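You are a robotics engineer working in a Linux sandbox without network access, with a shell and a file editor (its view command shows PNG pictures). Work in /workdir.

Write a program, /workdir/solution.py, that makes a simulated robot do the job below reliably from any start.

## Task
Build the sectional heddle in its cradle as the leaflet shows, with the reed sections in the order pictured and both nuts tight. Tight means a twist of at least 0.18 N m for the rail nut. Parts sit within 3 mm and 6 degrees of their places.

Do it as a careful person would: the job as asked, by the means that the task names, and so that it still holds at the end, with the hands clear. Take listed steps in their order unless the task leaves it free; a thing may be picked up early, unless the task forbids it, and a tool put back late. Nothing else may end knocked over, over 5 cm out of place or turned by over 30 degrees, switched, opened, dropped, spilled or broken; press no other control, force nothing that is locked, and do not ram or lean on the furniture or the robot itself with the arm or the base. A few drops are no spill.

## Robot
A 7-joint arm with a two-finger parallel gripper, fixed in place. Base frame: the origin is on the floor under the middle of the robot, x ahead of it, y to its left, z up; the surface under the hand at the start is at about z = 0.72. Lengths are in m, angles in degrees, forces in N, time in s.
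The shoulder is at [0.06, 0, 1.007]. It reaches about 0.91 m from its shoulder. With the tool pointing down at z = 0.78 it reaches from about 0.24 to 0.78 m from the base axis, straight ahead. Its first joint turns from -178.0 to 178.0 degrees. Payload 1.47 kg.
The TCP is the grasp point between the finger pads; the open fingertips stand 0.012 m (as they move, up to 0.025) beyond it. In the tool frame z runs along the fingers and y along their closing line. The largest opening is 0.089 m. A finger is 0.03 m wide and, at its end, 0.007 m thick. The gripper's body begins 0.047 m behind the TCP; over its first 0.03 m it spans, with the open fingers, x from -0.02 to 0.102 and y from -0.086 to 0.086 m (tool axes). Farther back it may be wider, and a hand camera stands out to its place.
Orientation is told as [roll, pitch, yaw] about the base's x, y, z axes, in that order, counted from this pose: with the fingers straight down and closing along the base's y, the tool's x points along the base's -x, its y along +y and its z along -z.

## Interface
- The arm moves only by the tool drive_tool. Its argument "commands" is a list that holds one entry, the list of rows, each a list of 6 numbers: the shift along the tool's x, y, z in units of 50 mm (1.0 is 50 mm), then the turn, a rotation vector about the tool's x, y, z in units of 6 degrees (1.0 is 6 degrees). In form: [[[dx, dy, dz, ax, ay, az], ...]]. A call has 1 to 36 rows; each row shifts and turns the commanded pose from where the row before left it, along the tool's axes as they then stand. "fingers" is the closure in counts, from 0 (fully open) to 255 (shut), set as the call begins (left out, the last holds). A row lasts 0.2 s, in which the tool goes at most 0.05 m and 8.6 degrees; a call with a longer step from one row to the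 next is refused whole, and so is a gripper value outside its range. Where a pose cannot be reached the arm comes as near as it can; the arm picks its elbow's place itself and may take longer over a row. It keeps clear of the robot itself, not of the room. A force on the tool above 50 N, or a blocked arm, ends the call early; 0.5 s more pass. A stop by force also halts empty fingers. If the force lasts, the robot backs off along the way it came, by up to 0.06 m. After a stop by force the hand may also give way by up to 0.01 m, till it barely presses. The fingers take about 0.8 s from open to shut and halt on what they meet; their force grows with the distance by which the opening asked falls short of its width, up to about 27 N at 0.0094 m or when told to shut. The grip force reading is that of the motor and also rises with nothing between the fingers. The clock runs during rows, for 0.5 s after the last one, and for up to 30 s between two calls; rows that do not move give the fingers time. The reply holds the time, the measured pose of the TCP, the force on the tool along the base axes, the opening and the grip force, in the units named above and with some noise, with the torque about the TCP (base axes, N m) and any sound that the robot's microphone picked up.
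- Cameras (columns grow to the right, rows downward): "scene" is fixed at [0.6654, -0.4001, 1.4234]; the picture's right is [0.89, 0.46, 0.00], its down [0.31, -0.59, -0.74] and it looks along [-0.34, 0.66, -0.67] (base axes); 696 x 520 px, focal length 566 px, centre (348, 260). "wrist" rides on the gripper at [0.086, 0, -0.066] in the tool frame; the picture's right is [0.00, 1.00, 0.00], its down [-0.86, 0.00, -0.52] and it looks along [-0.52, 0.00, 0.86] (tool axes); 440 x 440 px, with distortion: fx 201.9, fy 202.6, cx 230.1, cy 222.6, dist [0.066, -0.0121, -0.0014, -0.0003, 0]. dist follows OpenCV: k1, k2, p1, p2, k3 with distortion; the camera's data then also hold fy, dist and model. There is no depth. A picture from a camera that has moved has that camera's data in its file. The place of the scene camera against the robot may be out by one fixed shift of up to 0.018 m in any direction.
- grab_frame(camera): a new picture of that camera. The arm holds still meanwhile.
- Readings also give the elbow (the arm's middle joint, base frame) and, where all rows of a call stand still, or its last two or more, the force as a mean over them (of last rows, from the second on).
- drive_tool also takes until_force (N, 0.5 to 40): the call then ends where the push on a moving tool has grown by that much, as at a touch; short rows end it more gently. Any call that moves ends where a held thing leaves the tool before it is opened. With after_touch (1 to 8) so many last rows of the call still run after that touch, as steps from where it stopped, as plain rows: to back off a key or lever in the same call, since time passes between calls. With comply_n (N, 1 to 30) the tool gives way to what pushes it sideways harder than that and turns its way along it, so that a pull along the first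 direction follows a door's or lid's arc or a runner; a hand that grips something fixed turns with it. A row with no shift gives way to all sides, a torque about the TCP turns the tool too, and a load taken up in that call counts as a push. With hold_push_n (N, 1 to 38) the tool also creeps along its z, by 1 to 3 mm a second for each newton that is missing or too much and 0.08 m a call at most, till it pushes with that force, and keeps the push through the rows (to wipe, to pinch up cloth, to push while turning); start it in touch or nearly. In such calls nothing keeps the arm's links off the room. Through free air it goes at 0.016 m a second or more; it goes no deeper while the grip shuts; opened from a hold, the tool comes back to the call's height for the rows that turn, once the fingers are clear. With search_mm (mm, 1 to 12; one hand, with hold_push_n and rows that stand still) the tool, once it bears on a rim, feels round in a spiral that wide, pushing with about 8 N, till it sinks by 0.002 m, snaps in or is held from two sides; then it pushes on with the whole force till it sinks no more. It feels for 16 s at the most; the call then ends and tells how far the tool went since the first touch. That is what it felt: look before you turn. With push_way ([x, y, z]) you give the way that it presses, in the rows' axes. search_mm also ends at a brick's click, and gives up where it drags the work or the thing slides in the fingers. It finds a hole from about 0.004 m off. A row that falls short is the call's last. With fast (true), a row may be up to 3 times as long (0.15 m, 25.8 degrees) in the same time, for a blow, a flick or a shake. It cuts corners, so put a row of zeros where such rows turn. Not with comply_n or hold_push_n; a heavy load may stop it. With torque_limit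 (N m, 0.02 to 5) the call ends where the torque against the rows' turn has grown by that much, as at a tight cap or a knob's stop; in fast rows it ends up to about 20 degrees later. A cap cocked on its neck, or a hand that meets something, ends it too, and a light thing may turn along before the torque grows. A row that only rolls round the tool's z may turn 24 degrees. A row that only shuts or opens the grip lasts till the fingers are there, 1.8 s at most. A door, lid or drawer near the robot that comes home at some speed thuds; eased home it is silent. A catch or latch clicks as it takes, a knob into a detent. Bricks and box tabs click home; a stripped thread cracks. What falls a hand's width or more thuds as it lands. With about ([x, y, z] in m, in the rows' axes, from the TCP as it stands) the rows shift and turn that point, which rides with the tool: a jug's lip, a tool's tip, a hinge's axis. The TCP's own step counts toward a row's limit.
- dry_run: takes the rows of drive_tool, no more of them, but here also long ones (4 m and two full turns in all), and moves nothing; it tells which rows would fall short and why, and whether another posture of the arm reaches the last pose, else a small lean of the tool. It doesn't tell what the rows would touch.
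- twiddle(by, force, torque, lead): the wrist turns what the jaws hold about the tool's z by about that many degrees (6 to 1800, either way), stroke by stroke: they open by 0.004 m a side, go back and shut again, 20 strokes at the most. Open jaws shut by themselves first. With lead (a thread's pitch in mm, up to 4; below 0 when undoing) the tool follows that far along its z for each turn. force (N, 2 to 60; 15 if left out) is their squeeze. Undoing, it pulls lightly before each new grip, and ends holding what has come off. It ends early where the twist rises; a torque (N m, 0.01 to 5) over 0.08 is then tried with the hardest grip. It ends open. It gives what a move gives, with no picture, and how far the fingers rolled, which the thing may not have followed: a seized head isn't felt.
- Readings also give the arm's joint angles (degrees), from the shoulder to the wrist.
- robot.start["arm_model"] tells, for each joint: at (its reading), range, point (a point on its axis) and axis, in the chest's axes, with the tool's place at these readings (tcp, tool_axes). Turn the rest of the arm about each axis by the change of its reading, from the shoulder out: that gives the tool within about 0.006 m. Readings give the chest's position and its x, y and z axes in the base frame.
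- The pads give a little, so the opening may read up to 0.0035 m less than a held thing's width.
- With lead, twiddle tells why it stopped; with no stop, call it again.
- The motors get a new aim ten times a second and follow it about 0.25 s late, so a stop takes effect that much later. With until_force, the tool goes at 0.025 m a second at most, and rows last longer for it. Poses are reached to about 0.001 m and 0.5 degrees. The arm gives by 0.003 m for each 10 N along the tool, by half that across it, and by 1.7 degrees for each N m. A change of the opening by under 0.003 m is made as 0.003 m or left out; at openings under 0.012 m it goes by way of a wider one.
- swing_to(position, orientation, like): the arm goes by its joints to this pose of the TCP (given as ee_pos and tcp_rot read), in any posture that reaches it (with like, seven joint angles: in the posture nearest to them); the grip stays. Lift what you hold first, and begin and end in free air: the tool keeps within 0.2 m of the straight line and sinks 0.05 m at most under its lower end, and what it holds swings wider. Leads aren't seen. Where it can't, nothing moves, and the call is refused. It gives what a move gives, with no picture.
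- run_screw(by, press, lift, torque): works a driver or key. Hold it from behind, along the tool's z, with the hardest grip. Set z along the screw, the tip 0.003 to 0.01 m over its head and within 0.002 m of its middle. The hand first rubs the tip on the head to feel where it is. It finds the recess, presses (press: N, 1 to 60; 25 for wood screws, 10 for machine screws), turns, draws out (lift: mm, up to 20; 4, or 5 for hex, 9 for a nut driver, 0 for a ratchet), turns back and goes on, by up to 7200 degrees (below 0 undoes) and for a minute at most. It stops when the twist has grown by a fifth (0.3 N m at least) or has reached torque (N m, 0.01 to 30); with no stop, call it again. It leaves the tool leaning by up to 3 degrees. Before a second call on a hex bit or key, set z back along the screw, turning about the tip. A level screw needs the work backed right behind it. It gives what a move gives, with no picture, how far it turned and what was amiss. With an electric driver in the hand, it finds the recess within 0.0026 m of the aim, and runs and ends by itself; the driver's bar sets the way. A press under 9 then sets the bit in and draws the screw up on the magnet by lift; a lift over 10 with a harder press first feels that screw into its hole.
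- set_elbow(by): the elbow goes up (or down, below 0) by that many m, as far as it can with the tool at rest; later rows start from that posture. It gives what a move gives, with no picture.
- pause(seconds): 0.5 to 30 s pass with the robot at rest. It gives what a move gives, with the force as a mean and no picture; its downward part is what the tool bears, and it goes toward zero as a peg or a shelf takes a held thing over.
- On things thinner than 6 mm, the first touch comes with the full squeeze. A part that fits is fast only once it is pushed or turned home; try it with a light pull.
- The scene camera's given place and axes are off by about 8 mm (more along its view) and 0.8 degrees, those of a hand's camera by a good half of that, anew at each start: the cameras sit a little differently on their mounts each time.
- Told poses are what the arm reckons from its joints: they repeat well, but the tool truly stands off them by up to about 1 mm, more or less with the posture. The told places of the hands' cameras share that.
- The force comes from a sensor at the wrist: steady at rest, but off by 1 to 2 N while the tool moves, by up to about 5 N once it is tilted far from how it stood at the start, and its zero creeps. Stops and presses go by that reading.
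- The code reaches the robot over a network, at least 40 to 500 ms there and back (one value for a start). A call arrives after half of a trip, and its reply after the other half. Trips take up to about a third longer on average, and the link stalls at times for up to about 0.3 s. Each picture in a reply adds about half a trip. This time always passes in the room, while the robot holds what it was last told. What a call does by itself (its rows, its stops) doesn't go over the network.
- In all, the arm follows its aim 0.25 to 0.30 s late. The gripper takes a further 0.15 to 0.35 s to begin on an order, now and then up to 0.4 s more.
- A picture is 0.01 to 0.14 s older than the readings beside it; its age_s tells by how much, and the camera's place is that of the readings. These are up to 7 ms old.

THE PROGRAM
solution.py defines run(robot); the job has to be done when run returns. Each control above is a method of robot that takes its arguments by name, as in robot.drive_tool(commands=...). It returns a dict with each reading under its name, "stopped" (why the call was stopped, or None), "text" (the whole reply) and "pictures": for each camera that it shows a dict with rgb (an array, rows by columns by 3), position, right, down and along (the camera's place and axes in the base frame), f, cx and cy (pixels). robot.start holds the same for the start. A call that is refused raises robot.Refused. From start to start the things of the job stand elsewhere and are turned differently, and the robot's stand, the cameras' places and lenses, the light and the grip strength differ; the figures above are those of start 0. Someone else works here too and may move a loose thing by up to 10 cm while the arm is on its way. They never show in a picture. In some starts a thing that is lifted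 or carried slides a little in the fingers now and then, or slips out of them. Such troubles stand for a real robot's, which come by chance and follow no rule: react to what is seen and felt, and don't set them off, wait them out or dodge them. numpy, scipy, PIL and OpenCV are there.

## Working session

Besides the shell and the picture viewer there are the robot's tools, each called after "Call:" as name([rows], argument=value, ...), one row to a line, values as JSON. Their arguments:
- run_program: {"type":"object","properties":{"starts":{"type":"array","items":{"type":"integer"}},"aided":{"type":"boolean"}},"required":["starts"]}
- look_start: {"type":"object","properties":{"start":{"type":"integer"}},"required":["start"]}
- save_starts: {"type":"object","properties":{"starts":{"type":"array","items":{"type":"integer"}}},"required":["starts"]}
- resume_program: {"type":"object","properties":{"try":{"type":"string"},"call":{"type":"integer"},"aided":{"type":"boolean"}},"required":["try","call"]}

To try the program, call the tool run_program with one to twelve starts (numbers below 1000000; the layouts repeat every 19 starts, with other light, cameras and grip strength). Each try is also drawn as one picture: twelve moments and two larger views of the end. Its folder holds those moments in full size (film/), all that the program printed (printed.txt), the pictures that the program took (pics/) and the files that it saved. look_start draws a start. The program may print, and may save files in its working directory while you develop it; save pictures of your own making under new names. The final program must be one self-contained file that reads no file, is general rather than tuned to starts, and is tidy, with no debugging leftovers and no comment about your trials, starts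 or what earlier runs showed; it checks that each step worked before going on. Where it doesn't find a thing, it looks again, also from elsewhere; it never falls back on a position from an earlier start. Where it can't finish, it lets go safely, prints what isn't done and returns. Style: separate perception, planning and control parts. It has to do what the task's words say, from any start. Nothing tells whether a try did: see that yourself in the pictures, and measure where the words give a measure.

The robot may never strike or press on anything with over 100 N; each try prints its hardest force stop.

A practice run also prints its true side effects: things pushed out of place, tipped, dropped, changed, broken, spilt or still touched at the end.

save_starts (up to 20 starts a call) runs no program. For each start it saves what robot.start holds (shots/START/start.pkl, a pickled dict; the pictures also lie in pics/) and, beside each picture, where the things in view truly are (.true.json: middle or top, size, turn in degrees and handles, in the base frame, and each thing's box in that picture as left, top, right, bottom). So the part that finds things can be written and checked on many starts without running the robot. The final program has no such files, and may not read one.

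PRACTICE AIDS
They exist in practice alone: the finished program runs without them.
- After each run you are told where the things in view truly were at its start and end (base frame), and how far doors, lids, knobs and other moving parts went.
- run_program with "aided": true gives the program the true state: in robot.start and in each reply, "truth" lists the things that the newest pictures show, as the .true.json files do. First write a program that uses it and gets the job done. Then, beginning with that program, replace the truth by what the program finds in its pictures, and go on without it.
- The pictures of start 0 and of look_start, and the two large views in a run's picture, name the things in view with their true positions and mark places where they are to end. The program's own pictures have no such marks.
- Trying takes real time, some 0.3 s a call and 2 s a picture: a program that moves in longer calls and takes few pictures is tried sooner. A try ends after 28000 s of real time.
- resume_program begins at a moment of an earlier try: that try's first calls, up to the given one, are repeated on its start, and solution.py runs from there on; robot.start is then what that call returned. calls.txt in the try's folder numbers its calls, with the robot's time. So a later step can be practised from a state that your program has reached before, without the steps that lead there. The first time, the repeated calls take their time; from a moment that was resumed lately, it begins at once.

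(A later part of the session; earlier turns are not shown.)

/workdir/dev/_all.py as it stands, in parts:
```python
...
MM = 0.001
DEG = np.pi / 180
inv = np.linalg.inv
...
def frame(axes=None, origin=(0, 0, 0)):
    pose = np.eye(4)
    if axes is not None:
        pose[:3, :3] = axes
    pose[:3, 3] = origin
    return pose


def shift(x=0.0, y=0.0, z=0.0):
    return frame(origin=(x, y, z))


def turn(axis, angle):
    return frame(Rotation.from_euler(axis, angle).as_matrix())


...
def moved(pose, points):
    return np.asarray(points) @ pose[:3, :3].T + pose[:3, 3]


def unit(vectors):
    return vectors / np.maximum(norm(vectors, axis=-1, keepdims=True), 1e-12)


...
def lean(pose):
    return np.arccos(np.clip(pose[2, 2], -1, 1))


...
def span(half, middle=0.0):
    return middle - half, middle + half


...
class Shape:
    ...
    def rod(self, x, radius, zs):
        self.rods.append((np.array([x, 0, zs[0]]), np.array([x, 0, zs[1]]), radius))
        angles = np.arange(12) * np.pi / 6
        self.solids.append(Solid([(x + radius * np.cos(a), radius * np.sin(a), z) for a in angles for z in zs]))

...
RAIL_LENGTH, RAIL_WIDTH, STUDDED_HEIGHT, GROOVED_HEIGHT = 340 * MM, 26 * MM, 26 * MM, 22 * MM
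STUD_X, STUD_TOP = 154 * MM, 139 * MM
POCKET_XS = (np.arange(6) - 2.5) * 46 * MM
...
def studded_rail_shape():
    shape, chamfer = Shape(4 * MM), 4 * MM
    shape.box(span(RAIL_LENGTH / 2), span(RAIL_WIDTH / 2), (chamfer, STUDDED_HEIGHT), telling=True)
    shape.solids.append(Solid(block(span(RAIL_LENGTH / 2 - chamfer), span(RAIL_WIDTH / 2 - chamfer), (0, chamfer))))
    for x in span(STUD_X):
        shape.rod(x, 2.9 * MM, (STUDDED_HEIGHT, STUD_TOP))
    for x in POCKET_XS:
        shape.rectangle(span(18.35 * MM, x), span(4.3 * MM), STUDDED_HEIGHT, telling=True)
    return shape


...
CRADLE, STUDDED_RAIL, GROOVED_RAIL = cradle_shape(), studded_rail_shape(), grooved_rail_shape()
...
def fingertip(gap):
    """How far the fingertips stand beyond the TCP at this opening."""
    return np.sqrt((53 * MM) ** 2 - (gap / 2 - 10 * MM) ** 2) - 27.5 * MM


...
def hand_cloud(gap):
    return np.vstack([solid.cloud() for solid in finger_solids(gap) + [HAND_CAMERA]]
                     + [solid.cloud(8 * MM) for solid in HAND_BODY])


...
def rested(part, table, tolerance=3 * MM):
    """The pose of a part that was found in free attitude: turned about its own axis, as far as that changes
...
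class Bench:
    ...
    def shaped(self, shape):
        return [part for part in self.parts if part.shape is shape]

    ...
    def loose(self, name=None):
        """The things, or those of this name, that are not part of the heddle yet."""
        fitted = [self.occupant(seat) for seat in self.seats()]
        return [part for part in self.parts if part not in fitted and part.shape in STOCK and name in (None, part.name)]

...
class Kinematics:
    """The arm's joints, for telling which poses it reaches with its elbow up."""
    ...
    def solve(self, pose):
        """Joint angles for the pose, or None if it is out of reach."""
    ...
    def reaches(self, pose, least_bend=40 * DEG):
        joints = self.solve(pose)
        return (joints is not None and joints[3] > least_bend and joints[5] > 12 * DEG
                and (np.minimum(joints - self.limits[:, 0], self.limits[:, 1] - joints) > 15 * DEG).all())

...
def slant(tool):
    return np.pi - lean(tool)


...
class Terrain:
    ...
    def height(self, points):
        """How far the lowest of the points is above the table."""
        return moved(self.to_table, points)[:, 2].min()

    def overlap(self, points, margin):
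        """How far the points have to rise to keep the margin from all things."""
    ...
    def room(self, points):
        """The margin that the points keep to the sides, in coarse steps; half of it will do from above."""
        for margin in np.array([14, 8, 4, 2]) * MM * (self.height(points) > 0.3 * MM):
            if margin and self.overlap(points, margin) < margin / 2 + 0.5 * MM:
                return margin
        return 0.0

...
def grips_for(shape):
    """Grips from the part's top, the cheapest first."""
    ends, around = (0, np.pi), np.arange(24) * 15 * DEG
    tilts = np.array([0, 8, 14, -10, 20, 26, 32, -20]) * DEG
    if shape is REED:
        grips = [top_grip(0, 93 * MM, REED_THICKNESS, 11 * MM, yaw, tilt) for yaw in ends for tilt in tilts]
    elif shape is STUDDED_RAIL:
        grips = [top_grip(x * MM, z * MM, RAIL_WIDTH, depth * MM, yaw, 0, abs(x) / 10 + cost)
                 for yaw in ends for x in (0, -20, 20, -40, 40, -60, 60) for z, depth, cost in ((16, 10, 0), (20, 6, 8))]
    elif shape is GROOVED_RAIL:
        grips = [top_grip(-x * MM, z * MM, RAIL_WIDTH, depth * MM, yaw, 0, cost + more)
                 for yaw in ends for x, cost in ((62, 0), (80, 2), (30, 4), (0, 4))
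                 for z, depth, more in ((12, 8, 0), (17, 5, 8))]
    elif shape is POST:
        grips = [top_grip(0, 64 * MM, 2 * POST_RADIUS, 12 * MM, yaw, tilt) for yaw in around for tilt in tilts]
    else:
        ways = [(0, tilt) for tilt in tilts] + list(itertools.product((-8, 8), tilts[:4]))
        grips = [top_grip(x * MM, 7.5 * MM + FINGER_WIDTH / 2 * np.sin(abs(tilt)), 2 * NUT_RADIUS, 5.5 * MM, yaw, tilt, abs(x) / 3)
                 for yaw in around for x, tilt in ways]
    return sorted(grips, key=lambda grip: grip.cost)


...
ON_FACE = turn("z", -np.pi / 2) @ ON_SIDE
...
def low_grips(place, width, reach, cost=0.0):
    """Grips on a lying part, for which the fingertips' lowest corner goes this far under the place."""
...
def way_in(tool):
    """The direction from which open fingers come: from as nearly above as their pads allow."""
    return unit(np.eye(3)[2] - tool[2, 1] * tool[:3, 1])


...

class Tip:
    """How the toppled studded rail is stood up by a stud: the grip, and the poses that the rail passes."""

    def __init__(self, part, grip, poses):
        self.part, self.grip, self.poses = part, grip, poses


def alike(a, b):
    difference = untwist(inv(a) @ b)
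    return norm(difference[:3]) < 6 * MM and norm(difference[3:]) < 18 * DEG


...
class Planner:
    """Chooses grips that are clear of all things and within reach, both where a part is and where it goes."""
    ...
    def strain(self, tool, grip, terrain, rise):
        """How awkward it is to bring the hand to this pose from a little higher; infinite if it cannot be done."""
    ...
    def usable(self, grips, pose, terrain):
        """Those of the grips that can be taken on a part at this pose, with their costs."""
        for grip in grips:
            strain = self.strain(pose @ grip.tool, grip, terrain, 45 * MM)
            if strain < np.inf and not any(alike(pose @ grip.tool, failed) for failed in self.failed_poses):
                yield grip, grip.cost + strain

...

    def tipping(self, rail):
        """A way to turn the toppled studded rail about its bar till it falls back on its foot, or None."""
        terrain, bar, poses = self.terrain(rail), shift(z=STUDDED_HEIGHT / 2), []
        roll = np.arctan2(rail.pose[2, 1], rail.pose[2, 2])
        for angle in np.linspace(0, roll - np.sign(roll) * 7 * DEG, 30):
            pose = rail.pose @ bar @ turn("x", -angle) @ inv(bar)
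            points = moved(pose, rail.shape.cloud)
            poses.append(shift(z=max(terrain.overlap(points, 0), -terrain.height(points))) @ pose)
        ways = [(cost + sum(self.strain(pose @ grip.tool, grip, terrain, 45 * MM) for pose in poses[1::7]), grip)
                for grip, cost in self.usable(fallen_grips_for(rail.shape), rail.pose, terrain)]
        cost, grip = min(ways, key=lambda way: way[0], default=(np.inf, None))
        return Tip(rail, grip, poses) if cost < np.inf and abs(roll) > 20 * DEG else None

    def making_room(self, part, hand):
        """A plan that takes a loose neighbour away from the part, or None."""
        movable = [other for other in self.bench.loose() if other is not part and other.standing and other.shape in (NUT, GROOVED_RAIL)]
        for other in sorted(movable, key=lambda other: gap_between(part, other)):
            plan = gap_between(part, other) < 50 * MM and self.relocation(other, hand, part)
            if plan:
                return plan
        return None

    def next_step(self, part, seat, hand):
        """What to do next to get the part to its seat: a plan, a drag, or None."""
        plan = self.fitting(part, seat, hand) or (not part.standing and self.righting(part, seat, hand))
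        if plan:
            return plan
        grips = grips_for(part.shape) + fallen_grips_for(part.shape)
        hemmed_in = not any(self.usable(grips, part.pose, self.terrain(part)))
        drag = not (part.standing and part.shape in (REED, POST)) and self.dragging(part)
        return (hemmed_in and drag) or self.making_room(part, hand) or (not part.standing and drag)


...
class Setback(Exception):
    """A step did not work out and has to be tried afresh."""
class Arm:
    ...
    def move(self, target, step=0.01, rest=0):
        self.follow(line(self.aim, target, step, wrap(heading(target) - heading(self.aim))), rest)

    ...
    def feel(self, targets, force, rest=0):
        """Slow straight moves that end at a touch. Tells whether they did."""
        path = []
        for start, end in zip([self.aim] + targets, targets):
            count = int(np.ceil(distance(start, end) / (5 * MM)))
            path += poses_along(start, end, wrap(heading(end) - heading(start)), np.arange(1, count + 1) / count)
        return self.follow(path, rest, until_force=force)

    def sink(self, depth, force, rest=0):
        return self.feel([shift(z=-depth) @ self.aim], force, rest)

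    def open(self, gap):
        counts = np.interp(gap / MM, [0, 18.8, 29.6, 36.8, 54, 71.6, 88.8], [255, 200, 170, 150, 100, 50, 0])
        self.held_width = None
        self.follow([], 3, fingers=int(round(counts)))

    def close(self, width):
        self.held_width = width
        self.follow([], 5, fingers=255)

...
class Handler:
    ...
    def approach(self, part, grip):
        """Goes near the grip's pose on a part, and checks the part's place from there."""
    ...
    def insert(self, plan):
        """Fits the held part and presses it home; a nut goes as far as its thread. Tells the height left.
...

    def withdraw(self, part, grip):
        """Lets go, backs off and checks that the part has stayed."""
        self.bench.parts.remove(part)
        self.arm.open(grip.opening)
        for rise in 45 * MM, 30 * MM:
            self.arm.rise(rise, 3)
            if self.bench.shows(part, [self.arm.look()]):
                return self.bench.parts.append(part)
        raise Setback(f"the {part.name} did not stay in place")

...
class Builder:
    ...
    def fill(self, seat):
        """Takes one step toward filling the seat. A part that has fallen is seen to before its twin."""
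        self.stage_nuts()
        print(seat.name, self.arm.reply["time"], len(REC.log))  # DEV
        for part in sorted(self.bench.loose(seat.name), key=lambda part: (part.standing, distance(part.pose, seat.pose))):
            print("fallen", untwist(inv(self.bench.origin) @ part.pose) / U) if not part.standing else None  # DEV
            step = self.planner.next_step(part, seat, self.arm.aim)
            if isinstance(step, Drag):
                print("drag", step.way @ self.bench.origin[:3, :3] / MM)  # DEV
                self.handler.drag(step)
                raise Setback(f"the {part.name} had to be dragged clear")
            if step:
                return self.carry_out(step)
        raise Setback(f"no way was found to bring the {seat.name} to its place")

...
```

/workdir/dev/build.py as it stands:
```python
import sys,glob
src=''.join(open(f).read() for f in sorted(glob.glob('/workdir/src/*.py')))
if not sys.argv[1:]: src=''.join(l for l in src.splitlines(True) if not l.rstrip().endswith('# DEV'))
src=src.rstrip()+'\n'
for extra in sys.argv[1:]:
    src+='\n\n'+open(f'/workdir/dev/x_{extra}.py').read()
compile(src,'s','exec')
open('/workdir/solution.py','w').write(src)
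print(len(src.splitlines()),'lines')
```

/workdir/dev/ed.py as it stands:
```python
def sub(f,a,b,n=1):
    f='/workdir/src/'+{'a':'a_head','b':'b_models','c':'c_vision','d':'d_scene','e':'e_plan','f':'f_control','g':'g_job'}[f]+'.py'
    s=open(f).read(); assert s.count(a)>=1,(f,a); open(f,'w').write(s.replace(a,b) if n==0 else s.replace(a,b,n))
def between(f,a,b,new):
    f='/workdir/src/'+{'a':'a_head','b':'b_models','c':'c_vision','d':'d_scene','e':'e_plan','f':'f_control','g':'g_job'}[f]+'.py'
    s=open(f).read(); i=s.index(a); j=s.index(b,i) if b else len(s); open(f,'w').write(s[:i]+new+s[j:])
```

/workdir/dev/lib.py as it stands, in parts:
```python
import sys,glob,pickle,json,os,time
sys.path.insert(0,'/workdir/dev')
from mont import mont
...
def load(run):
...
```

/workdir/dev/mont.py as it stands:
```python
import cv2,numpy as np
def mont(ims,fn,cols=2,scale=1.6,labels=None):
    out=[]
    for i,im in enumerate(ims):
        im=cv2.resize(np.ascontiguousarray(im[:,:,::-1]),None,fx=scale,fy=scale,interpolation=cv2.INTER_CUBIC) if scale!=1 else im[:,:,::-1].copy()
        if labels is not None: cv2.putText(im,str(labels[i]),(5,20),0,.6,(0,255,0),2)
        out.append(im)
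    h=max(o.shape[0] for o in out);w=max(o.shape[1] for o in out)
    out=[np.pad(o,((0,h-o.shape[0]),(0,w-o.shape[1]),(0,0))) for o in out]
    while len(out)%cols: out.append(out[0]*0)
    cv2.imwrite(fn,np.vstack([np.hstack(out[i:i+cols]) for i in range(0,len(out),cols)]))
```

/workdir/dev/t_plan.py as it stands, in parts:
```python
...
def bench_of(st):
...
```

```bash
cd /workdir && cp -r src src_v4 && cat > /tmp/e1.py <<'EOF'
import sys; sys.path.insert(0,'/workdir/dev')
from ed import *
sub('e','''    if shape is STUDDED_RAIL:
        grips += [grip for x, z in itertools.product(span(STUD_X), (60, 80, 100))
                  for grip in low_grips(shift(x, 0, z * MM) @ ON_FACE, 6 * MM, 7 * MM, (100 - z) / 20)]
''','')
between('e','class Tip:','def alike','''class Fork:
    """How open fingers that lean along the toppled studded rail stand it up by a stud, while the rail
    passes the given poses. They twist along with the stud, at first a little ahead of it."""

    opening, depth = 20 * MM, 20 * MM

    def __init__(self, part, poses, spot, tilt, flip, lead):
        up = np.eye(3)[2]
        way, self.part, self.tools = np.sin(tilt) * part.pose[:3, 0] - np.cos(tilt) * up, part, []
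        for pose in poses:
            across = flip * unit(np.cross(way, pose[:3, 2] + lead * up))
            tool = frame(np.c_[np.cross(across, way), across, way], moved(pose, spot))
            self.tools.append(inv(part.pose) @ tool @ shift(z=self.depth - fingertip(self.opening)))
        self.tool, self.cloud, self.cost = self.tools[0], hand_cloud(self.opening), 4 * lead


''')
between('e','    def tipping(self, rail):','    def making_room','''    def tipping(self, rail):
        """A fork that rolls the studded rail back on its foot and draws it off what it toppled from, or None."""
        terrain, edge, poses = self.terrain(rail), shift(0, -11 * MM, 2 * MM), []
        for angle in np.linspace(0, np.arctan2(rail.pose[2, 1], rail.pose[2, 2]), 13):
            pose = rail.pose @ edge @ turn("x", -angle) @ inv(edge)
            points = moved(pose, rail.shape.cloud)
            poses.append(shift(z=max(0, terrain.overlap(points, 0), -terrain.height(points))) @ pose)
        poses.append(poses[-1] @ shift(y=-45 * MM))
        forks = [Fork(rail, poses, (x, 0, z * MM), tilt * DEG, flip, lead) for x, z, tilt, flip, lead in itertools.product(
            span(STUD_X), (90, 105), (-42, -36, 36, 42), (-1, 1), (0, 0.2, 0.4))]
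        ways = [(cost + max(self.strain(rail.pose @ tool, fork, terrain, 0) for tool in fork.tools[1::3]), fork)
                for fork, cost in self.usable(forks, rail.pose, terrain)]
        cost, fork = min(ways, key=lambda way: way[0], default=(np.inf, None))
        return fork if cost < np.inf else None

''')
EOF
python3 /tmp/e1.py && cat dev/lib.py | head -40 && cat > dev/t_tip.py <<'EOF'
from lib import *
from t_plan import bench_of
for st in range(19):
    kin=Kinematics(pickle.load(open(f'/workdir/shots/{st}/start.pkl','rb')));out=[]
    for v,z,ang in (43,12.5,-71),(48,12.5,-68),(60,12,-60),(30,20,-70):
        b=bench_of(st);o=b.origin;p=b.shaped(STUDDED_RAIL)[0]
        p.pose=o@shift(0,v*MM,z*MM)@turn('x',ang*DEG);p.pose=rested(p,o)
        pl=Planner(kin,b);t0=time.time();t=pl.tipping(p)
        if not t: out.append('none');continue
        T=[p.pose@x for x in (t.tools[0],t.tools[-2])]
        out.append('u%d z%d lead%.1f sl%d j6 %d>%d j7 %d>%d'%(*moved(inv(o)@T[1],[0,0,0])[[0,2]]/MM,t.cost/4,slant(T[0])/DEG,*[kin.solve(x)[5]/DEG for x in T],*[kin.solve(x)[6]/DEG for x in T]))
    print(st,'%.1f'%(time.time()-t0),' | '.join(out),flush=True)
EOF
cd dev && python3 t_tip.py
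```

```text
import sys,glob,pickle,json,os,time
sys.path.insert(0,'/workdir/dev')
from mont import mont
exec(compile(''.join(open(f).read() for f in sorted(glob.glob('/workdir/src/*.py'))),'/workdir/dev/_all.py','exec'))
open('/workdir/dev/_all.py','w').write(''.join(open(f).read() for f in sorted(glob.glob('/workdir/src/*.py'))))
np.set_printoptions(precision=2,suppress=True,linewidth=200)
def draw(view,parts,s=2,allparts=None,crop=None):
    im=cv2.resize(view.rgb,None,fx=s,fy=s,interpolation=cv2.INTER_CUBIC)
    for p in parts:
        for o in outlines(p,[view],allparts or parts):
            px,n,_=o.drawn();off,c=o.measure(1.)
            for q,f,k,w in zip(px,off,c,o.weights):
                col=(0,255,0) if abs(f)<.5 and k>2 else (0,200,255) if abs(f)<1 and k>2 else (255,0,255)
                cv2.circle(im,tuple(((q+.5)*s-.5).round().astype(int).tolist()),1 if s>2 else 0,col,-1)
    if crop is not None: im=im[crop[1]*s:crop[3]*s,crop[0]*s:crop[2]*s]
    return im
def pv(T): 
    v=untwist(T);return np.r_[v[:3]*1000,v[3:]/DEG]
def truth(start):
    L=[]
    for c in ['scene','wrist']:
        L+=[((t['name'],tuple(t['centre'])),t) for t in json.load(open(f'/workdir/shots/{start}/pics/000_{c}.true.json'))['things']]
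    return list(dict(L).values())
class Fake: pass
def load(run):
    L=pickle.load(open(f'/workdir/runs/{run}/log.pkl','rb'));r=Fake();r.start=L[0][2];arm=Arm(r);V={}
    for i,(n,k,rep) in enumerate(L):
        if isinstance(rep,str): continue
        if n=='grab_frame':
            c=k['camera'];V[i]=View(rep['pictures'][c],arm.hand_camera if c=='wrist' else arm.room_camera,arm.gap,arm.pose)
        elif 'ee_pos' in rep: arm.reply=rep
    return arm,L,V
0 0.5 none | none | none | u-150 z115 lead0.2 sl35 j6 53>52 j7 128>56
1 0.4 none | none | none | u-150 z115 lead0.2 sl35 j6 59>51 j7 151>74
2 0.4 none | none | none | u-150 z115 lead0.2 sl35 j6 44>40 j7 143>71
3 0.5 none | none | none | u-150 z115 lead0.2 sl35 j6 40>38 j7 132>63
4 0.5 none | none | none | u-150 z115 lead0.2 sl35 j6 50>49 j7 131>59
5 0.4 none | none | u-150 z106 lead0.4 sl35 j6 55>48 j7 135>71 | u-150 z115 lead0.2 sl35 j6 51>46 j7 144>70
6 0.5 none | none | none | u-150 z115 lead0.2 sl35 j6 40>38 j7 132>63
7 0.5 none | none | none | u-150 z115 lead0.2 sl35 j6 53>52 j7 128>56
8 0.5 none | none | none | u-150 z115 lead0.2 sl35 j6 51>52 j7 120>49
9 0.4 none | none | none | u-150 z115 lead0.2 sl35 j6 51>46 j7 144>70
10 0.4 none | none | none | u-150 z115 lead0.2 sl35 j6 53>49 j7 140>66
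11 0.4 none | none | none | u-150 z115 lead0.2 sl35 j6 44>40 j7 143>71
12 0.5 none | none | none | u-150 z115 lead0.2 sl35 j6 48>48 j7 123>53
13 0.4 none | none | none | u-150 z115 lead0.2 sl35 j6 53>49 j7 140>66
14 0.5 none | none | none | u-150 z115 lead0.2 sl35 j6 50>49 j7 131>59
15 0.4 none | none | none | u-150 z115 lead0.2 sl35 j6 60>53 j7 146>70
16 0.4 none | none | none | u-150 z115 lead0.2 sl35 j6 62>55 j7 143>66
17 0.4 none | none | none | u-150 z115 lead0.2 sl35 j6 53>49 j7 140>66
18 0.4 none | none | none | u-150 z115 lead0.2 sl35 j6 44>40 j7 143>71
```

```bash
cd /workdir/dev && cat > /tmp/t2.py <<'EOF'
import sys; sys.path.insert(0,'/workdir/dev')
from lib import *
from t_plan import bench_of
st=0
kin=Kinematics(pickle.load(open(f'/workdir/shots/{st}/start.pkl','rb')))
b=bench_of(st);o=b.origin;p=b.shaped(STUDDED_RAIL)[0]
p.pose=o@shift(0,45*MM,12.5*MM)@turn('x',-71*DEG);p.pose=rested(p,o)
pl=Planner(kin,b);terrain=pl.terrain(p)
for x,z,tilt,flip,lead in itertools.product(span(STUD_X),(90,105),(-42,-36,36,42),(-1,1),(0,.2,.4)):
    f=Fork(p,[p.pose],(x,0,z*MM),tilt*DEG,flip,lead);T=p.pose@f.tool;pts=moved(T,f.cloud)
    j=kin.solve(T)
    if (inv(o)@T)[1,0]>0: continue
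    q=moved(inv(o),pts);k=np.argmax([terrain.overlap(a[None],2*MM) for a in pts[::7]])
    print(x,z,tilt,flip,lead,'roll %.0f h %.0f room %.0f ov %.1f'%(np.arcsin(abs(T[2,1]))/DEG,terrain.height(pts)/MM,terrain.room(pts)/MM,terrain.overlap(pts,2*MM)/MM),q[::7][k]/MM,None if j is None else (j/DEG).round(),kin.reaches(T))
EOF
python3 /tmp/t2.py
```

```text
-0.154 90 -42 -1 0 roll 41 h 14 room 0 ov 38.5 [ -1.08 255.63 165.24] [  39.   46.    0.   91.  -55.   54. -134.] True
-0.154 90 -42 -1 0.2 roll 39 h 13 room 0 ov 35.3 [ 11.19 258.8  176.28] [  39.   46.    0.   91.  -55.   54. -127.] True
-0.154 90 -42 -1 0.4 roll 37 h 12 room 0 ov 25.1 [ 22.56 259.81 186.52] [  39.   46.    0.   91.  -55.   54. -120.] True
-0.154 90 -36 -1 0 roll 35 h 14 room 0 ov 25.0 [  9.97 254.71 178.81] [  37.   44.    0.   92.  -49.   50. -141.] True
-0.154 90 -36 -1 0.2 roll 34 h 13 room 0 ov 21.5 [ 21.84 258.04 187.43] [  37.   44.    0.   92.  -49.   50. -135.] True
-0.154 90 -36 -1 0.4 roll 32 h 13 room 0 ov 16.0 [ 33.09 259.6  195.61] [  37.   44.    0.   92.  -49.   50. -129.] True
-0.154 90 36 -1 0 roll 35 h 14 room 0 ov 1.7 [153.32 148.17  17.58] [ 16.  62.   0.  59.  31.  81. 128.] True
-0.154 90 36 -1 0.2 roll 34 h 13 room 0 ov 3.1 [151.55 149.63  18.86] [ 16.  62.   0.  59.  31.  81. 122.] True
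-0.154 90 36 -1 0.4 roll 32 h 13 room 0 ov 4.4 [149.79 150.76  20.14] [ 16.  62.   0.  59.  31.  81. 116.] True
-0.154 90 42 -1 0 roll 41 h 14 room 0 ov 2.4 [150.43 148.53  18.11] [ 14.  67.   0.  51.  35.  88. 126.] True
-0.154 90 42 -1 0.2 roll 39 h 13 room 0 ov 6.9 [243.16  19.89 103.48] [ 14.  67.   0.  51.  35.  88. 119.] True
-0.154 90 42 -1 0.4 roll 37 h 12 room 0 ov 5.3 [146.76 151.21  21.4 ] [ 14.  67.   0.  51.  35.  88. 112.] True
-0.154 105 -42 -1 0 roll 41 h 18 room 0 ov 59.6 [ -1.08 269.81 170.12] [  40.   47.    0.   87.  -54.   55. -136.] True
-0.154 105 -42 -1 0.2 roll 39 h 18 room 0 ov 53.8 [ 11.19 272.98 181.17] [  40.   47.    0.   87.  -54.   55. -129.] True
-0.154 105 -42 -1 0.4 roll 37 h 17 room 0 ov 46.2 [ 22.56 273.99 191.4 ] [  40.   47.    0.   87.  -54.   55. -122.] True
-0.154 105 -36 -1 0 roll 35 h 19 room 0 ov 43.5 [  9.97 268.9  183.69] [  38.   46.    0.   88.  -48.   52. -143.] True
-0.154 105 -36 -1 0.2 roll 34 h 18 room 0 ov 40.0 [ 21.84 272.23 192.32] [  38.   46.    0.   88.  -48.   52. -137.] True
-0.154 105 -36 -1 0.4 roll 32 h 18 room 0 ov 37.1 [ 33.09 273.78 200.49] [  38.   46.    0.   88.  -48.   52. -131.] True
-0.154 105 36 -1 0 roll 35 h 19 room 0 ov 20.2 [153.32 162.35  22.46] [ 16.  65.   0.  51.  31.  84. 131.] True
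-0.154 105 36 -1 0.2 roll 34 h 18 room 0 ov 21.6 [151.55 163.82  23.74] [ 16.  65.   0.  51.  31.  84. 124.] True
-0.154 105 36 -1 0.4 roll 32 h 18 room 0 ov 22.9 [149.79 164.94  25.02] [ 16.  65.   0.  51.  31.  84. 118.] True
-0.154 105 42 -1 0 roll 41 h 18 room 0 ov 19.7 [150.43 162.71  22.99] [ 14.  72.   0.  41.  35.  91. 130.] True
-0.154 105 42 -1 0.2 roll 39 h 18 room 0 ov 23.2 [148.57 164.26  24.66] [ 14.  72.   0.  41.  35.  91. 122.] True
-0.154 105 42 -1 0.4 roll 37 h 17 room 0 ov 31.0 [218.01 178.2   47.51] [ 14.  72.   0.  41.  35.  91. 115.] True
0.154 90 -42 -1 0 roll 41 h 14 room 0 ov 5.7 [-244.83   21.44  101.98] [  70.   57.    0.   70.  -39.   77. -126.] True
0.154 90 -42 -1 0.2 roll 39 h 13 room 0 ov 6.9 [-243.13   21.39   97.45] [  70.   57.    0.   70.  -39.   77. -118.] True
0.154 90 -42 -1 0.4 roll 37 h 12 room 0 ov 5.3 [-146.76  151.21   21.4 ] [  70.   57.    0.   70.  -39.   77. -111.] True
0.154 90 -36 -1 0 roll 35 h 14 room 0 ov 1.7 [-153.32  148.17   17.58] [  68.   53.    0.   74.  -35.   72. -129.] True
0.154 90 -36 -1 0.2 roll 34 h 13 room 0 ov 3.1 [-151.55  149.63   18.86] [  68.   53.    0.   74.  -35.   72. -122.] True
0.154 90 -36 -1 0.4 roll 32 h 13 room 0 ov 4.4 [-149.79  150.76   20.14] [  68.   53.    0.   74.  -35.   72. -116.] True
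0.154 90 36 -1 0 roll 35 h 14 room 0 ov 25.0 [ -9.97 254.71 178.81] [ 45.  44.   0.  93.  46.  54. 137.] True
0.154 90 36 -1 0.2 roll 34 h 13 room 0 ov 21.5 [-21.84 258.04 187.43] [ 45.  44.   0.  93.  46.  54. 130.] True
0.154 90 36 -1 0.4 roll 32 h 13 room 0 ov 16.0 [-33.09 259.6  195.61] [ 45.  44.   0.  93.  46.  54. 124.] True
0.154 90 42 -1 0 roll 41 h 14 room 0 ov 38.5 [  1.08 255.63 165.24] [ 43.  45.   0.  91.  52.  58. 131.] True
0.154 90 42 -1 0.2 roll 39 h 13 room 0 ov 35.3 [-11.19 258.8  176.28] [ 43.  45.   0.  91.  52.  58. 123.] True
0.154 90 42 -1 0.4 roll 37 h 12 room 0 ov 25.1 [-22.56 259.81 186.52] [ 43.  45.   0.  91.  52.  58. 116.] True
0.154 105 -42 -1 0 roll 41 h 18 room 0 ov 19.7 [-150.43  162.71   22.99] [  69.   59.    0.   64.  -38.   79. -128.] True
0.154 105 -42 -1 0.2 roll 39 h 18 room 0 ov 23.2 [-148.57  164.26   24.66] [  69.   59.    0.   64.  -38.   79. -120.] True
0.154 105 -42 -1 0.4 roll 37 h 17 room 0 ov 31.0 [-240.38   86.9    80.59] [  69.   59.    0.   64.  -38.   79. -113.] True
0.154 105 -36 -1 0 roll 35 h 19 room 0 ov 20.2 [-153.32  162.35   22.46] [  67.   55.    0.   69.  -34.   74. -131.] True
0.154 105 -36 -1 0.2 roll 34 h 18 room 0 ov 21.6 [-151.55  163.82   23.74] [  67.   55.    0.   69.  -34.   74. -124.] True
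0.154 105 -36 -1 0.4 roll 32 h 18 room 0 ov 22.9 [-149.79  164.94   25.02] [  67.   55.    0.   69.  -34.   74. -118.] True
0.154 105 36 -1 0 roll 35 h 19 room 0 ov 43.5 [ -9.97 268.9  183.69] [ 45.  45.   0.  89.  45.  56. 139.] True
0.154 105 36 -1 0.2 roll 34 h 18 room 0 ov 40.0 [-21.84 272.23 192.32] [ 45.  45.   0.  89.  45.  56. 132.] True
0.154 105 36 -1 0.4 roll 32 h 18 room 0 ov 37.1 [-33.09 273.78 200.49] [ 45.  45.   0.  89.  45.  56. 126.] True
0.154 105 42 -1 0 roll 41 h 18 room 0 ov 59.6 [  1.08 269.81 170.12] [ 43.  47.   0.  87.  51.  60. 133.] True
0.154 105 42 -1 0.2 roll 39 h 18 room 0 ov 53.8 [-11.19 272.98 181.17] [ 43.  47.   0.  87.  51.  60. 125.] True
0.154 105 42 -1 0.4 roll 37 h 17 room 0 ov 46.2 [-22.56 273.99 191.4 ] [ 43.  47.   0.  87.  51.  60. 118.] True
```

```bash
cd /workdir && cat > /tmp/e1.py <<'EOF'
import sys; sys.path.insert(0,'/workdir/dev')
from ed import *
between('e','class Fork:','def alike','''class Fork:
    """How open fingers that lean along the toppled studded rail stand it up by a stud, while the rail
    passes the given poses. They twist along with the stud, at first a little ahead of it."""

    opening, depth = 20 * MM, 20 * MM

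    def __init__(self, part, poses, spot, way, flip, lead):
        self.part, self.tools = part, []
        for pose in poses:
            across = flip * unit(np.cross(way, pose[:3, 2] + (0, 0, lead)))
            tool = frame(np.c_[np.cross(across, way), across, way], moved(pose, spot))
            self.tools.append(inv(part.pose) @ tool @ shift(z=self.depth - fingertip(self.opening)))
        self.tool, self.cloud, self.cost = self.tools[0], hand_cloud(self.opening), 4 * lead + (0.1 - spot[2]) / 0.02


''')
between('e','        forks = [Fork(rail','        ways = [(cost + max','''        leans = [(poses[-1] @ turn("x", -forward * DEG) @ turn("y", along * DEG))[:3, 2] for forward, along in
                 itertools.product((0, 8, 16), (-44, -36, 36, 44))]
        forks = [Fork(rail, poses, (x, 0, z * MM), -way, flip, lead)
                 for x, z, way, flip, lead in itertools.product(span(STUD_X), (70, 82, 94), leans, (-1, 1), (0, 0.25))]
''')
EOF
python3 /tmp/e1.py && cd dev && sed -i 's/lead%.1f/c%.1f/; s#t.cost/4#t.cost#' t_tip.py && python3 t_tip.py
```

```text
0 1.4 u-150 z91 c1.5 sl36 j6 44>43 j7 128>57 | u-150 z82 c1.5 sl36 j6 45>43 j7 127>56 | u-150 z75 c1.5 sl36 j6 45>43 j7 123>56 | u-150 z119 c0.3 sl36 j6 46>45 j7 130>60
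1 1.4 u-150 z91 c1.5 sl36 j6 46>41 j7 151>76 | u-150 z82 c1.5 sl36 j6 47>41 j7 150>76 | u-150 z75 c1.5 sl36 j6 48>42 j7 147>77 | u-150 z119 c0.3 sl36 j6 48>42 j7 153>78
2 1.4 u-150 z91 c1.5 sl36 j6 34>31 j7 143>71 | u-150 z82 c1.5 sl36 j6 35>31 j7 141>70 | u-150 z75 c1.5 sl36 j6 35>32 j7 138>70 | u-150 z119 c0.3 sl36 j6 35>32 j7 144>75
3 1.4 u-150 z91 c1.5 sl36 j6 32>30 j7 130>61 | u-150 z82 c1.5 sl36 j6 32>30 j7 129>60 | u-150 z75 c1.5 sl36 j6 33>30 j7 126>60 | u-150 z119 c0.3 sl36 j6 33>30 j7 132>67
4 1.3 u-150 z91 c1.5 sl36 j6 41>40 j7 131>60 | u-150 z82 c1.5 sl36 j6 42>40 j7 130>59 | u-150 z75 c1.5 sl36 j6 43>40 j7 126>59 | u-150 z119 c0.3 sl36 j6 43>41 j7 132>63
5 1.3 u-150 z91 c1.5 sl36 j6 41>37 j7 145>71 | u-150 z86 c1.5 sl36 j6 41>37 j7 144>71 | u-150 z86 c1.5 sl36 j6 42>38 j7 140>72 | u-150 z119 c0.3 sl36 j6 42>38 j7 146>74
6 1.4 u-150 z91 c1.5 sl36 j6 32>30 j7 130>61 | u-150 z82 c1.5 sl36 j6 32>30 j7 129>60 | u-150 z75 c1.5 sl36 j6 33>30 j7 126>60 | u-150 z119 c0.3 sl36 j6 33>30 j7 132>67
7 1.4 u-150 z91 c1.5 sl36 j6 44>43 j7 128>57 | u-150 z82 c1.5 sl36 j6 45>43 j7 127>56 | u-150 z75 c1.5 sl36 j6 45>43 j7 123>56 | u-150 z119 c0.3 sl36 j6 46>45 j7 130>60
8 1.5 u-150 z91 c1.5 sl36 j6 44>44 j7 119>50 | u-150 z82 c1.5 sl36 j6 44>44 j7 118>49 | u-150 z75 c1.5 sl36 j6 44>43 j7 114>49 | u-150 z119 c0.3 sl36 j6 45>46 j7 121>53
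9 1.4 u-150 z91 c1.5 sl36 j6 40>37 j7 144>71 | u-150 z82 c1.5 sl36 j6 41>37 j7 143>70 | u-150 z75 c1.5 sl36 j6 42>38 j7 139>71 | u-150 z119 c0.3 sl36 j6 42>38 j7 146>74
10 1.4 u-150 z91 c1.5 sl36 j6 43>40 j7 140>67 | u-150 z82 c1.5 sl36 j6 43>40 j7 139>67 | u-150 z75 c1.5 sl36 j6 44>40 j7 135>67 | u-150 z119 c0.3 sl36 j6 44>41 j7 142>70
11 1.4 u-150 z91 c1.5 sl36 j6 34>31 j7 143>71 | u-150 z82 c1.5 sl36 j6 35>31 j7 141>70 | u-150 z75 c1.5 sl36 j6 35>32 j7 138>70 | u-150 z119 c0.3 sl36 j6 35>32 j7 144>75
12 1.4 u-150 z91 c1.5 sl36 j6 40>40 j7 121>52 | u-150 z82 c1.5 sl36 j6 41>40 j7 120>51 | u-150 z75 c1.5 sl36 j6 41>40 j7 116>51 | u-150 z119 c0.3 sl36 j6 41>42 j7 123>56
13 1.4 u-150 z91 c1.5 sl36 j6 43>40 j7 140>67 | u-150 z82 c1.5 sl36 j6 43>40 j7 139>67 | u-150 z75 c1.5 sl36 j6 44>40 j7 135>67 | u-150 z119 c0.3 sl36 j6 44>41 j7 142>70
14 1.4 u-150 z91 c1.5 sl36 j6 41>40 j7 131>60 | u-150 z82 c1.5 sl36 j6 42>40 j7 130>59 | u-150 z75 c1.5 sl36 j6 43>40 j7 126>59 | u-150 z119 c0.3 sl36 j6 43>41 j7 132>63
15 1.3 u-150 z91 c1.5 sl36 j6 48>43 j7 147>72 | u-150 z82 c1.5 sl36 j6 48>43 j7 146>72 | u-150 z75 c1.5 sl36 j6 50>44 j7 142>73 | u-150 z119 c0.3 sl36 j6 49>44 j7 148>74
16 1.3 u-150 z91 c1.5 sl36 j6 50>46 j7 143>69 | u-150 z82 c1.5 sl36 j6 51>46 j7 142>68 | u-150 z75 c1.5 sl36 j6 52>47 j7 138>69 | u-150 z119 c0.3 sl36 j6 52>47 j7 145>70
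17 1.3 u-150 z91 c1.5 sl36 j6 43>40 j7 140>67 | u-150 z82 c1.5 sl36 j6 43>40 j7 139>67 | u-150 z75 c1.5 sl36 j6 44>40 j7 135>67 | u-150 z119 c0.3 sl36 j6 44>41 j7 142>70
18 1.3 u-150 z91 c1.5 sl36 j6 34>31 j7 143>71 | u-150 z82 c1.5 sl36 j6 35>31 j7 141>70 | u-150 z75 c1.5 sl36 j6 35>32 j7 138>70 | u-150 z119 c0.3 sl36 j6 35>32 j7 144>75
```

```bash
cd /workdir && cat > /tmp/e1.py <<'EOF'
import sys; sys.path.insert(0,'/workdir/dev')
from ed import *
between('e','class Fork:','def alike','''class Fork:
    """How open fingers that lean along the toppled studded rail stand it up: they keep a spot of a stud
    between them while the rail rolls on its edge. Their poses are in the rail's frame."""

    opening, depth, edge = 20 * MM, 20 * MM, shift(0, -11 * MM, 2 * MM)

    def __init__(self, part, spot, forward, along, flip):
        roll = np.arctan2(part.pose[2, 1], part.pose[2, 2])
        way, self.part, self.tools = -(turn("x", -roll - forward) @ turn("y", along))[:3, 2], part, []
        for angle in np.linspace(0, roll, 13):
            pose = self.edge @ turn("x", -angle) @ inv(self.edge)
            across = flip * unit(np.cross(way, pose[:3, 2]))
            tool = frame(np.c_[np.cross(across, way), across, way], moved(pose, spot))
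            self.tools.append(tool @ shift(z=self.depth - fingertip(self.opening)))
        self.tools.append(pose @ shift(0, -45 * MM, 2 * MM) @ inv(pose) @ self.tools[-1])
        self.tool, self.cloud, self.cost = self.tools[0], hand_cloud(self.opening), -spot[2] / (20 * MM)


''')
between('e','    def tipping(self, rail):','    def making_room','''    def tipping(self, rail):
        """A fork that stands the toppled studded rail up, or None."""
        terrain = self.terrain(rail)
        forks = [Fork(rail, (x, 0, z * MM), forward * DEG, along * DEG, flip)
                 for x, z, forward, along, flip in itertools.product(span(STUD_X), (70, 90), (0, 8, 16), (-34, 34), (-1, 1))]
        ways = [(cost + max(self.strain(rail.pose @ tool, fork, terrain, 0) for tool in fork.tools[1::3]), fork)
                for fork, cost in self.usable(forks, rail.pose, terrain)]
        cost, fork = min(ways, key=lambda way: way[0], default=(np.inf, None))
        return fork if cost < np.inf else None

''')
sub('e','''        """What to do next to get the part to its seat: a plan, a drag, or None."""
''','''        """What to do next to get the part to its seat: a plan, a drag, a fork, or None."""
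        if part.shape is STUDDED_RAIL and lean(part.pose) > 30 * DEG:
            return self.tipping(part)
''')
sub('f','''    def withdraw(self''','''    def tip(self, fork):
        """Stands the studded rail up by a stud, and draws that end back from what it has toppled off.
        It has to be found anew afterwards."""
        arm, rail = self.arm, fork.part
        near = self.approach(rail, fork)
        *rolling, drawn_back = [rail.pose @ tool for tool in fork.tools]
        self.planner.failed_poses.append(rolling[0])
        self.bench.parts.remove(rail)
        if not arm.feel([near, *rolling], 8):
            arm.close(2 * STUD_RADIUS)
            arm.feel([drawn_back], 8)
            arm.sink(25 * MM, 4)
            arm.open(fork.opening)
        arm.move(shift(*way_in(arm.aim) * 80 * MM) @ arm.aim)

    def withdraw(self''')
sub('b','STUD_X, STUD_TOP = 154 * MM, 139 * MM','STUD_X, STUD_TOP, STUD_RADIUS = 154 * MM, 139 * MM, 2.9 * MM')
sub('b','shape.rod(x, 2.9 * MM,','shape.rod(x, STUD_RADIUS,')
sub('g','''            if step:
''','''            if isinstance(step, Fork):
                self.handler.tip(step)
                raise Setback(f"the {part.name} had to be stood up")
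            if step:
''')
EOF
python3 /tmp/e1.py && cd dev && python3 t_tip.py && cd .. && cat runs/014_start2/calls.txt | tail -32 | head -12; cat runs/012_start1/calls.txt | sed -n 34,46p
```

```text
0 0.4 u-150 z75 c-3.5 sl34 j6 42>40 j7 130>57 | u-150 z75 c-3.5 sl34 j6 43>41 j7 129>58 | u150 z75 c-3.5 sl34 j6 40>37 j7 -130>-64 | u-150 z102 c-4.5 sl34 j6 44>42 j7 131>60
1 0.4 u-150 z75 c-3.5 sl34 j6 45>39 j7 154>78 | u-150 z75 c-3.5 sl34 j6 45>39 j7 153>79 | u150 z75 c-3.5 sl34 j6 58>53 j7 -134>-65 | u-150 z102 c-4.5 sl34 j6 46>39 j7 155>80
2 0.4 u-150 z75 c-3.5 sl34 j6 33>29 j7 145>72 | u-150 z75 c-3.5 sl34 j6 33>29 j7 144>73 | u150 z75 c-3.5 sl34 j6 52>50 j7 -120>-53 | u-150 z102 c-4.5 sl34 j6 34>30 j7 147>76
3 0.4 u-150 z75 c-3.5 sl34 j6 30>27 j7 133>62 | u-150 z75 c-3.5 sl34 j6 30>28 j7 132>62 | u150 z75 c-3.5 sl34 j6 45>44 j7 -115>-49 | u-150 z102 c-4.5 sl34 j6 31>28 j7 135>67
4 0.4 u-150 z75 c-3.5 sl34 j6 39>37 j7 133>60 | u-150 z75 c-3.5 sl34 j6 40>38 j7 132>61 | u150 z75 c-3.5 sl34 j6 42>40 j7 -127>-60 | u-150 z102 c-4.5 sl34 j6 41>38 j7 134>63
5 0.4 u-150 z75 c-3.5 sl34 j6 39>35 j7 147>73 | u-150 z75 c-3.5 sl34 j6 39>35 j7 146>73 | u150 z75 c-3.5 sl34 j6 52>49 j7 -128>-60 | u-150 z102 c-4.5 sl34 j6 40>36 j7 148>75
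6 0.4 u-150 z75 c-3.5 sl34 j6 30>27 j7 133>62 | u-150 z75 c-3.5 sl34 j6 30>28 j7 132>62 | u150 z75 c-3.5 sl34 j6 45>44 j7 -115>-49 | u-150 z102 c-4.5 sl34 j6 31>28 j7 135>67
7 0.4 u-150 z75 c-3.5 sl34 j6 42>40 j7 130>57 | u-150 z75 c-3.5 sl34 j6 43>41 j7 129>58 | u150 z75 c-3.5 sl34 j6 40>37 j7 -130>-64 | u-150 z102 c-4.5 sl34 j6 44>42 j7 131>60
8 0.4 u-150 z75 c-3.5 sl34 j6 41>41 j7 120>50 | u-150 z75 c-3.5 sl34 j6 41>41 j7 120>50 | u150 z75 c-3.5 sl34 j6 33>31 j7 -126>-61 | u-150 z102 c-4.5 sl34 j6 42>43 j7 122>53
9 0.4 u-150 z75 c-3.5 sl34 j6 39>35 j7 147>73 | u-150 z75 c-3.5 sl34 j6 39>35 j7 146>73 | u150 z75 c-3.5 sl34 j6 52>49 j7 -128>-60 | u-150 z102 c-4.5 sl34 j6 40>36 j7 148>75
10 0.4 u-150 z75 c-3.5 sl34 j6 41>37 j7 142>68 | u-150 z75 c-3.5 sl34 j6 41>38 j7 141>69 | u150 z75 c-3.5 sl34 j6 49>46 j7 -130>-62 | u-150 z102 c-4.5 sl34 j6 42>38 j7 144>71
11 0.4 u-150 z75 c-3.5 sl34 j6 33>29 j7 145>72 | u-150 z75 c-3.5 sl34 j6 33>29 j7 144>73 | u150 z75 c-3.5 sl34 j6 52>50 j7 -120>-53 | u-150 z102 c-4.5 sl34 j6 34>30 j7 147>76
12 0.4 u-150 z75 c-3.5 sl34 j6 38>37 j7 123>52 | u-150 z75 c-3.5 sl34 j6 38>37 j7 122>53 | u150 z75 c-3.5 sl34 j6 36>34 j7 -122>-57 | u-150 z102 c-4.5 sl34 j6 39>39 j7 125>56
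13 0.4 u-150 z75 c-3.5 sl34 j6 41>37 j7 142>68 | u-150 z75 c-3.5 sl34 j6 41>38 j7 141>69 | u150 z75 c-3.5 sl34 j6 49>46 j7 -130>-62 | u-150 z102 c-4.5 sl34 j6 42>38 j7 144>71
14 0.4 u-150 z75 c-3.5 sl34 j6 39>37 j7 133>60 | u-150 z75 c-3.5 sl34 j6 40>38 j7 132>61 | u150 z75 c-3.5 sl34 j6 42>40 j7 -127>-60 | u-150 z102 c-4.5 sl34 j6 41>38 j7 134>63
15 0.4 u-150 z75 c-3.5 sl34 j6 46>41 j7 149>74 | u-150 z75 c-3.5 sl34 j6 47>42 j7 148>74 | u150 z75 c-3.5 sl34 j6 55>50 j7 -136>-67 | u-150 z102 c-4.5 sl34 j6 48>42 j7 150>75
16 0.4 u-150 z75 c-3.5 sl34 j6 48>44 j7 145>70 | u-150 z75 c-3.5 sl34 j6 49>44 j7 144>70 | u150 z75 c-3.5 sl34 j6 52>47 j7 -139>-70 | u-150 z102 c-4.5 sl34 j6 50>44 j7 146>71
17 0.4 u-150 z75 c-3.5 sl34 j6 41>37 j7 142>68 | u-150 z75 c-3.5 sl34 j6 41>38 j7 141>69 | u150 z75 c-3.5 sl34 j6 49>46 j7 -130>-62 | u-150 z102 c-4.5 sl34 j6 42>38 j7 144>71
18 0.4 u-150 z75 c-3.5 sl34 j6 33>29 j7 145>72 | u-150 z75 c-3.5 sl34 j6 33>29 j7 144>73 | u150 z75 c-3.5 sl34 j6 52>50 j7 -120>-53 | u-150 z102 c-4.5 sl34 j6 34>30 j7 147>76
38 93.6 s drive_tool
39 95.4 s drive_tool
40 98.5 s drive_tool
41 100.3 s drive_tool
42 107.9 s drive_tool
43 109.1 s set_elbow
44 109.2 s grab_frame
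45 112.8 s drive_tool
46 112.9 s grab_frame
47 116.7 s drive_tool
48 116.8 s grab_frame
49 120.2 s drive_tool
34 94.6 s grab_frame
35 97.6 s drive_tool
36 97.8 s grab_frame
37 100.4 s drive_tool
38 102.4 s drive_tool
39 105.5 s drive_tool
40 113.3 s drive_tool
41 113.6 s grab_frame
42 117.4 s drive_tool
43 117.7 s grab_frame
44 121.7 s drive_tool
45 122.0 s grab_frame
46 125.6 s drive_tool
```

```bash
cd /workdir && cat > dev/x_one.py <<'EOF'
_undone=Builder.undone
def _u(self):
    u=_undone(self)
    if not hasattr(self,'n0'): self.n0=len(u)
    return [] if len(u)<self.n0 and all(p.standing for p in self.bench.loose()) else u
Builder.undone=_u
Builder.inspect=lambda self:[]
SURVEYS=6
EOF
python3 dev/build.py seed rec res one; tail -3 runs/014_start2/calls.txt
```

```text
2344 lines
67 157.5 s drive_tool
68 158.6 s set_elbow
69 158.7 s grab_frame
```

Call:
resume_program(try="014_start2", call=60, aided=true)

```text
start 2: the program ran to its end; ended at 532 s after 160 calls; force stops 0; side effects: none; picture: runs/027_start2/film.png
truly, at the start (base frame, m): studded rail middle [0.313, 0.535, 0.789], turned -42.0 degrees; blue reed section middle [0.099, 0.644, 0.775], turned -45.0 degrees; white reed section middle [0.527, 0.322, 0.775], turned -45.0 degrees; yellow reed section middle [-0.007, 0.537, 0.775], turned -45.0 degrees; yellow reed section middle [0.421, 0.216, 0.775], turned -45.0 degrees; white reed section middle [0.152, 0.697, 0.775], turned -45.0 degrees; blue reed section middle [0.368, 0.163, 0.775], turned -45.0 degrees; end post middle [0.035, 0.728, 0.759], turned -45.0 degrees; end post middle [0.559, 0.205, 0.759], turned -45.0 degrees; grooved rail middle [0.211, 0.322, 0.731], turned -46.0 degrees; rail nut middle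 [0.099, 0.778, 0.726], turned 93.0 degrees; rail nut middle [0.585, 0.159, 0.726], turned -112.0 degrees; red reed section middle [0.474, 0.269, 0.775], turned -45.0 degrees; heddle cradle middle [0.276, 0.446, 0.73], turned -45.0 degrees; sectional heddle leaflet middle [0.448, 0.618, 0.853], turned -45.0 degrees
truly, at the end (base frame, m): studded rail middle [0.276, 0.446, 0.797], turned -45.0 degrees; blue reed section middle [0.099, 0.644, 0.775], turned -45.0 degrees; white reed section middle [0.527, 0.322, 0.775], turned -45.0 degrees; yellow reed section middle [-0.007, 0.537, 0.775], turned -45.0 degrees; yellow reed section middle [0.421, 0.216, 0.775], turned -45.0 degrees; white reed section middle [0.152, 0.697, 0.775], turned -45.0 degrees; blue reed section middle [0.368, 0.163, 0.775], turned -45.0 degrees; end post middle [0.035, 0.728, 0.759], turned -45.0 degrees; end post middle [0.559, 0.205, 0.759], turned -45.0 degrees; grooved rail middle [0.211, 0.322, 0.731], turned -46.0 degrees; rail nut middle [0.585, 0.159, 0.726], turned -112.0 degrees; heddle cradle middle [0.276, 0.446, 0.73], turned -45.0 degrees; sectional heddle leaflet middle [0.449, 0.619, 0.853], turned -45.0 degrees; red reed section middle [0.474, 0.269, 0.775], turned -45.0 degrees; red reed section middle [0.046, 0.59, 0.775], turned -45.0 degrees
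Setback: the part is not in the fingers. | Setback: the arm falls short of its aim. | The heddle is built and tight.
cpu 110.15780800099999 calls 159
```

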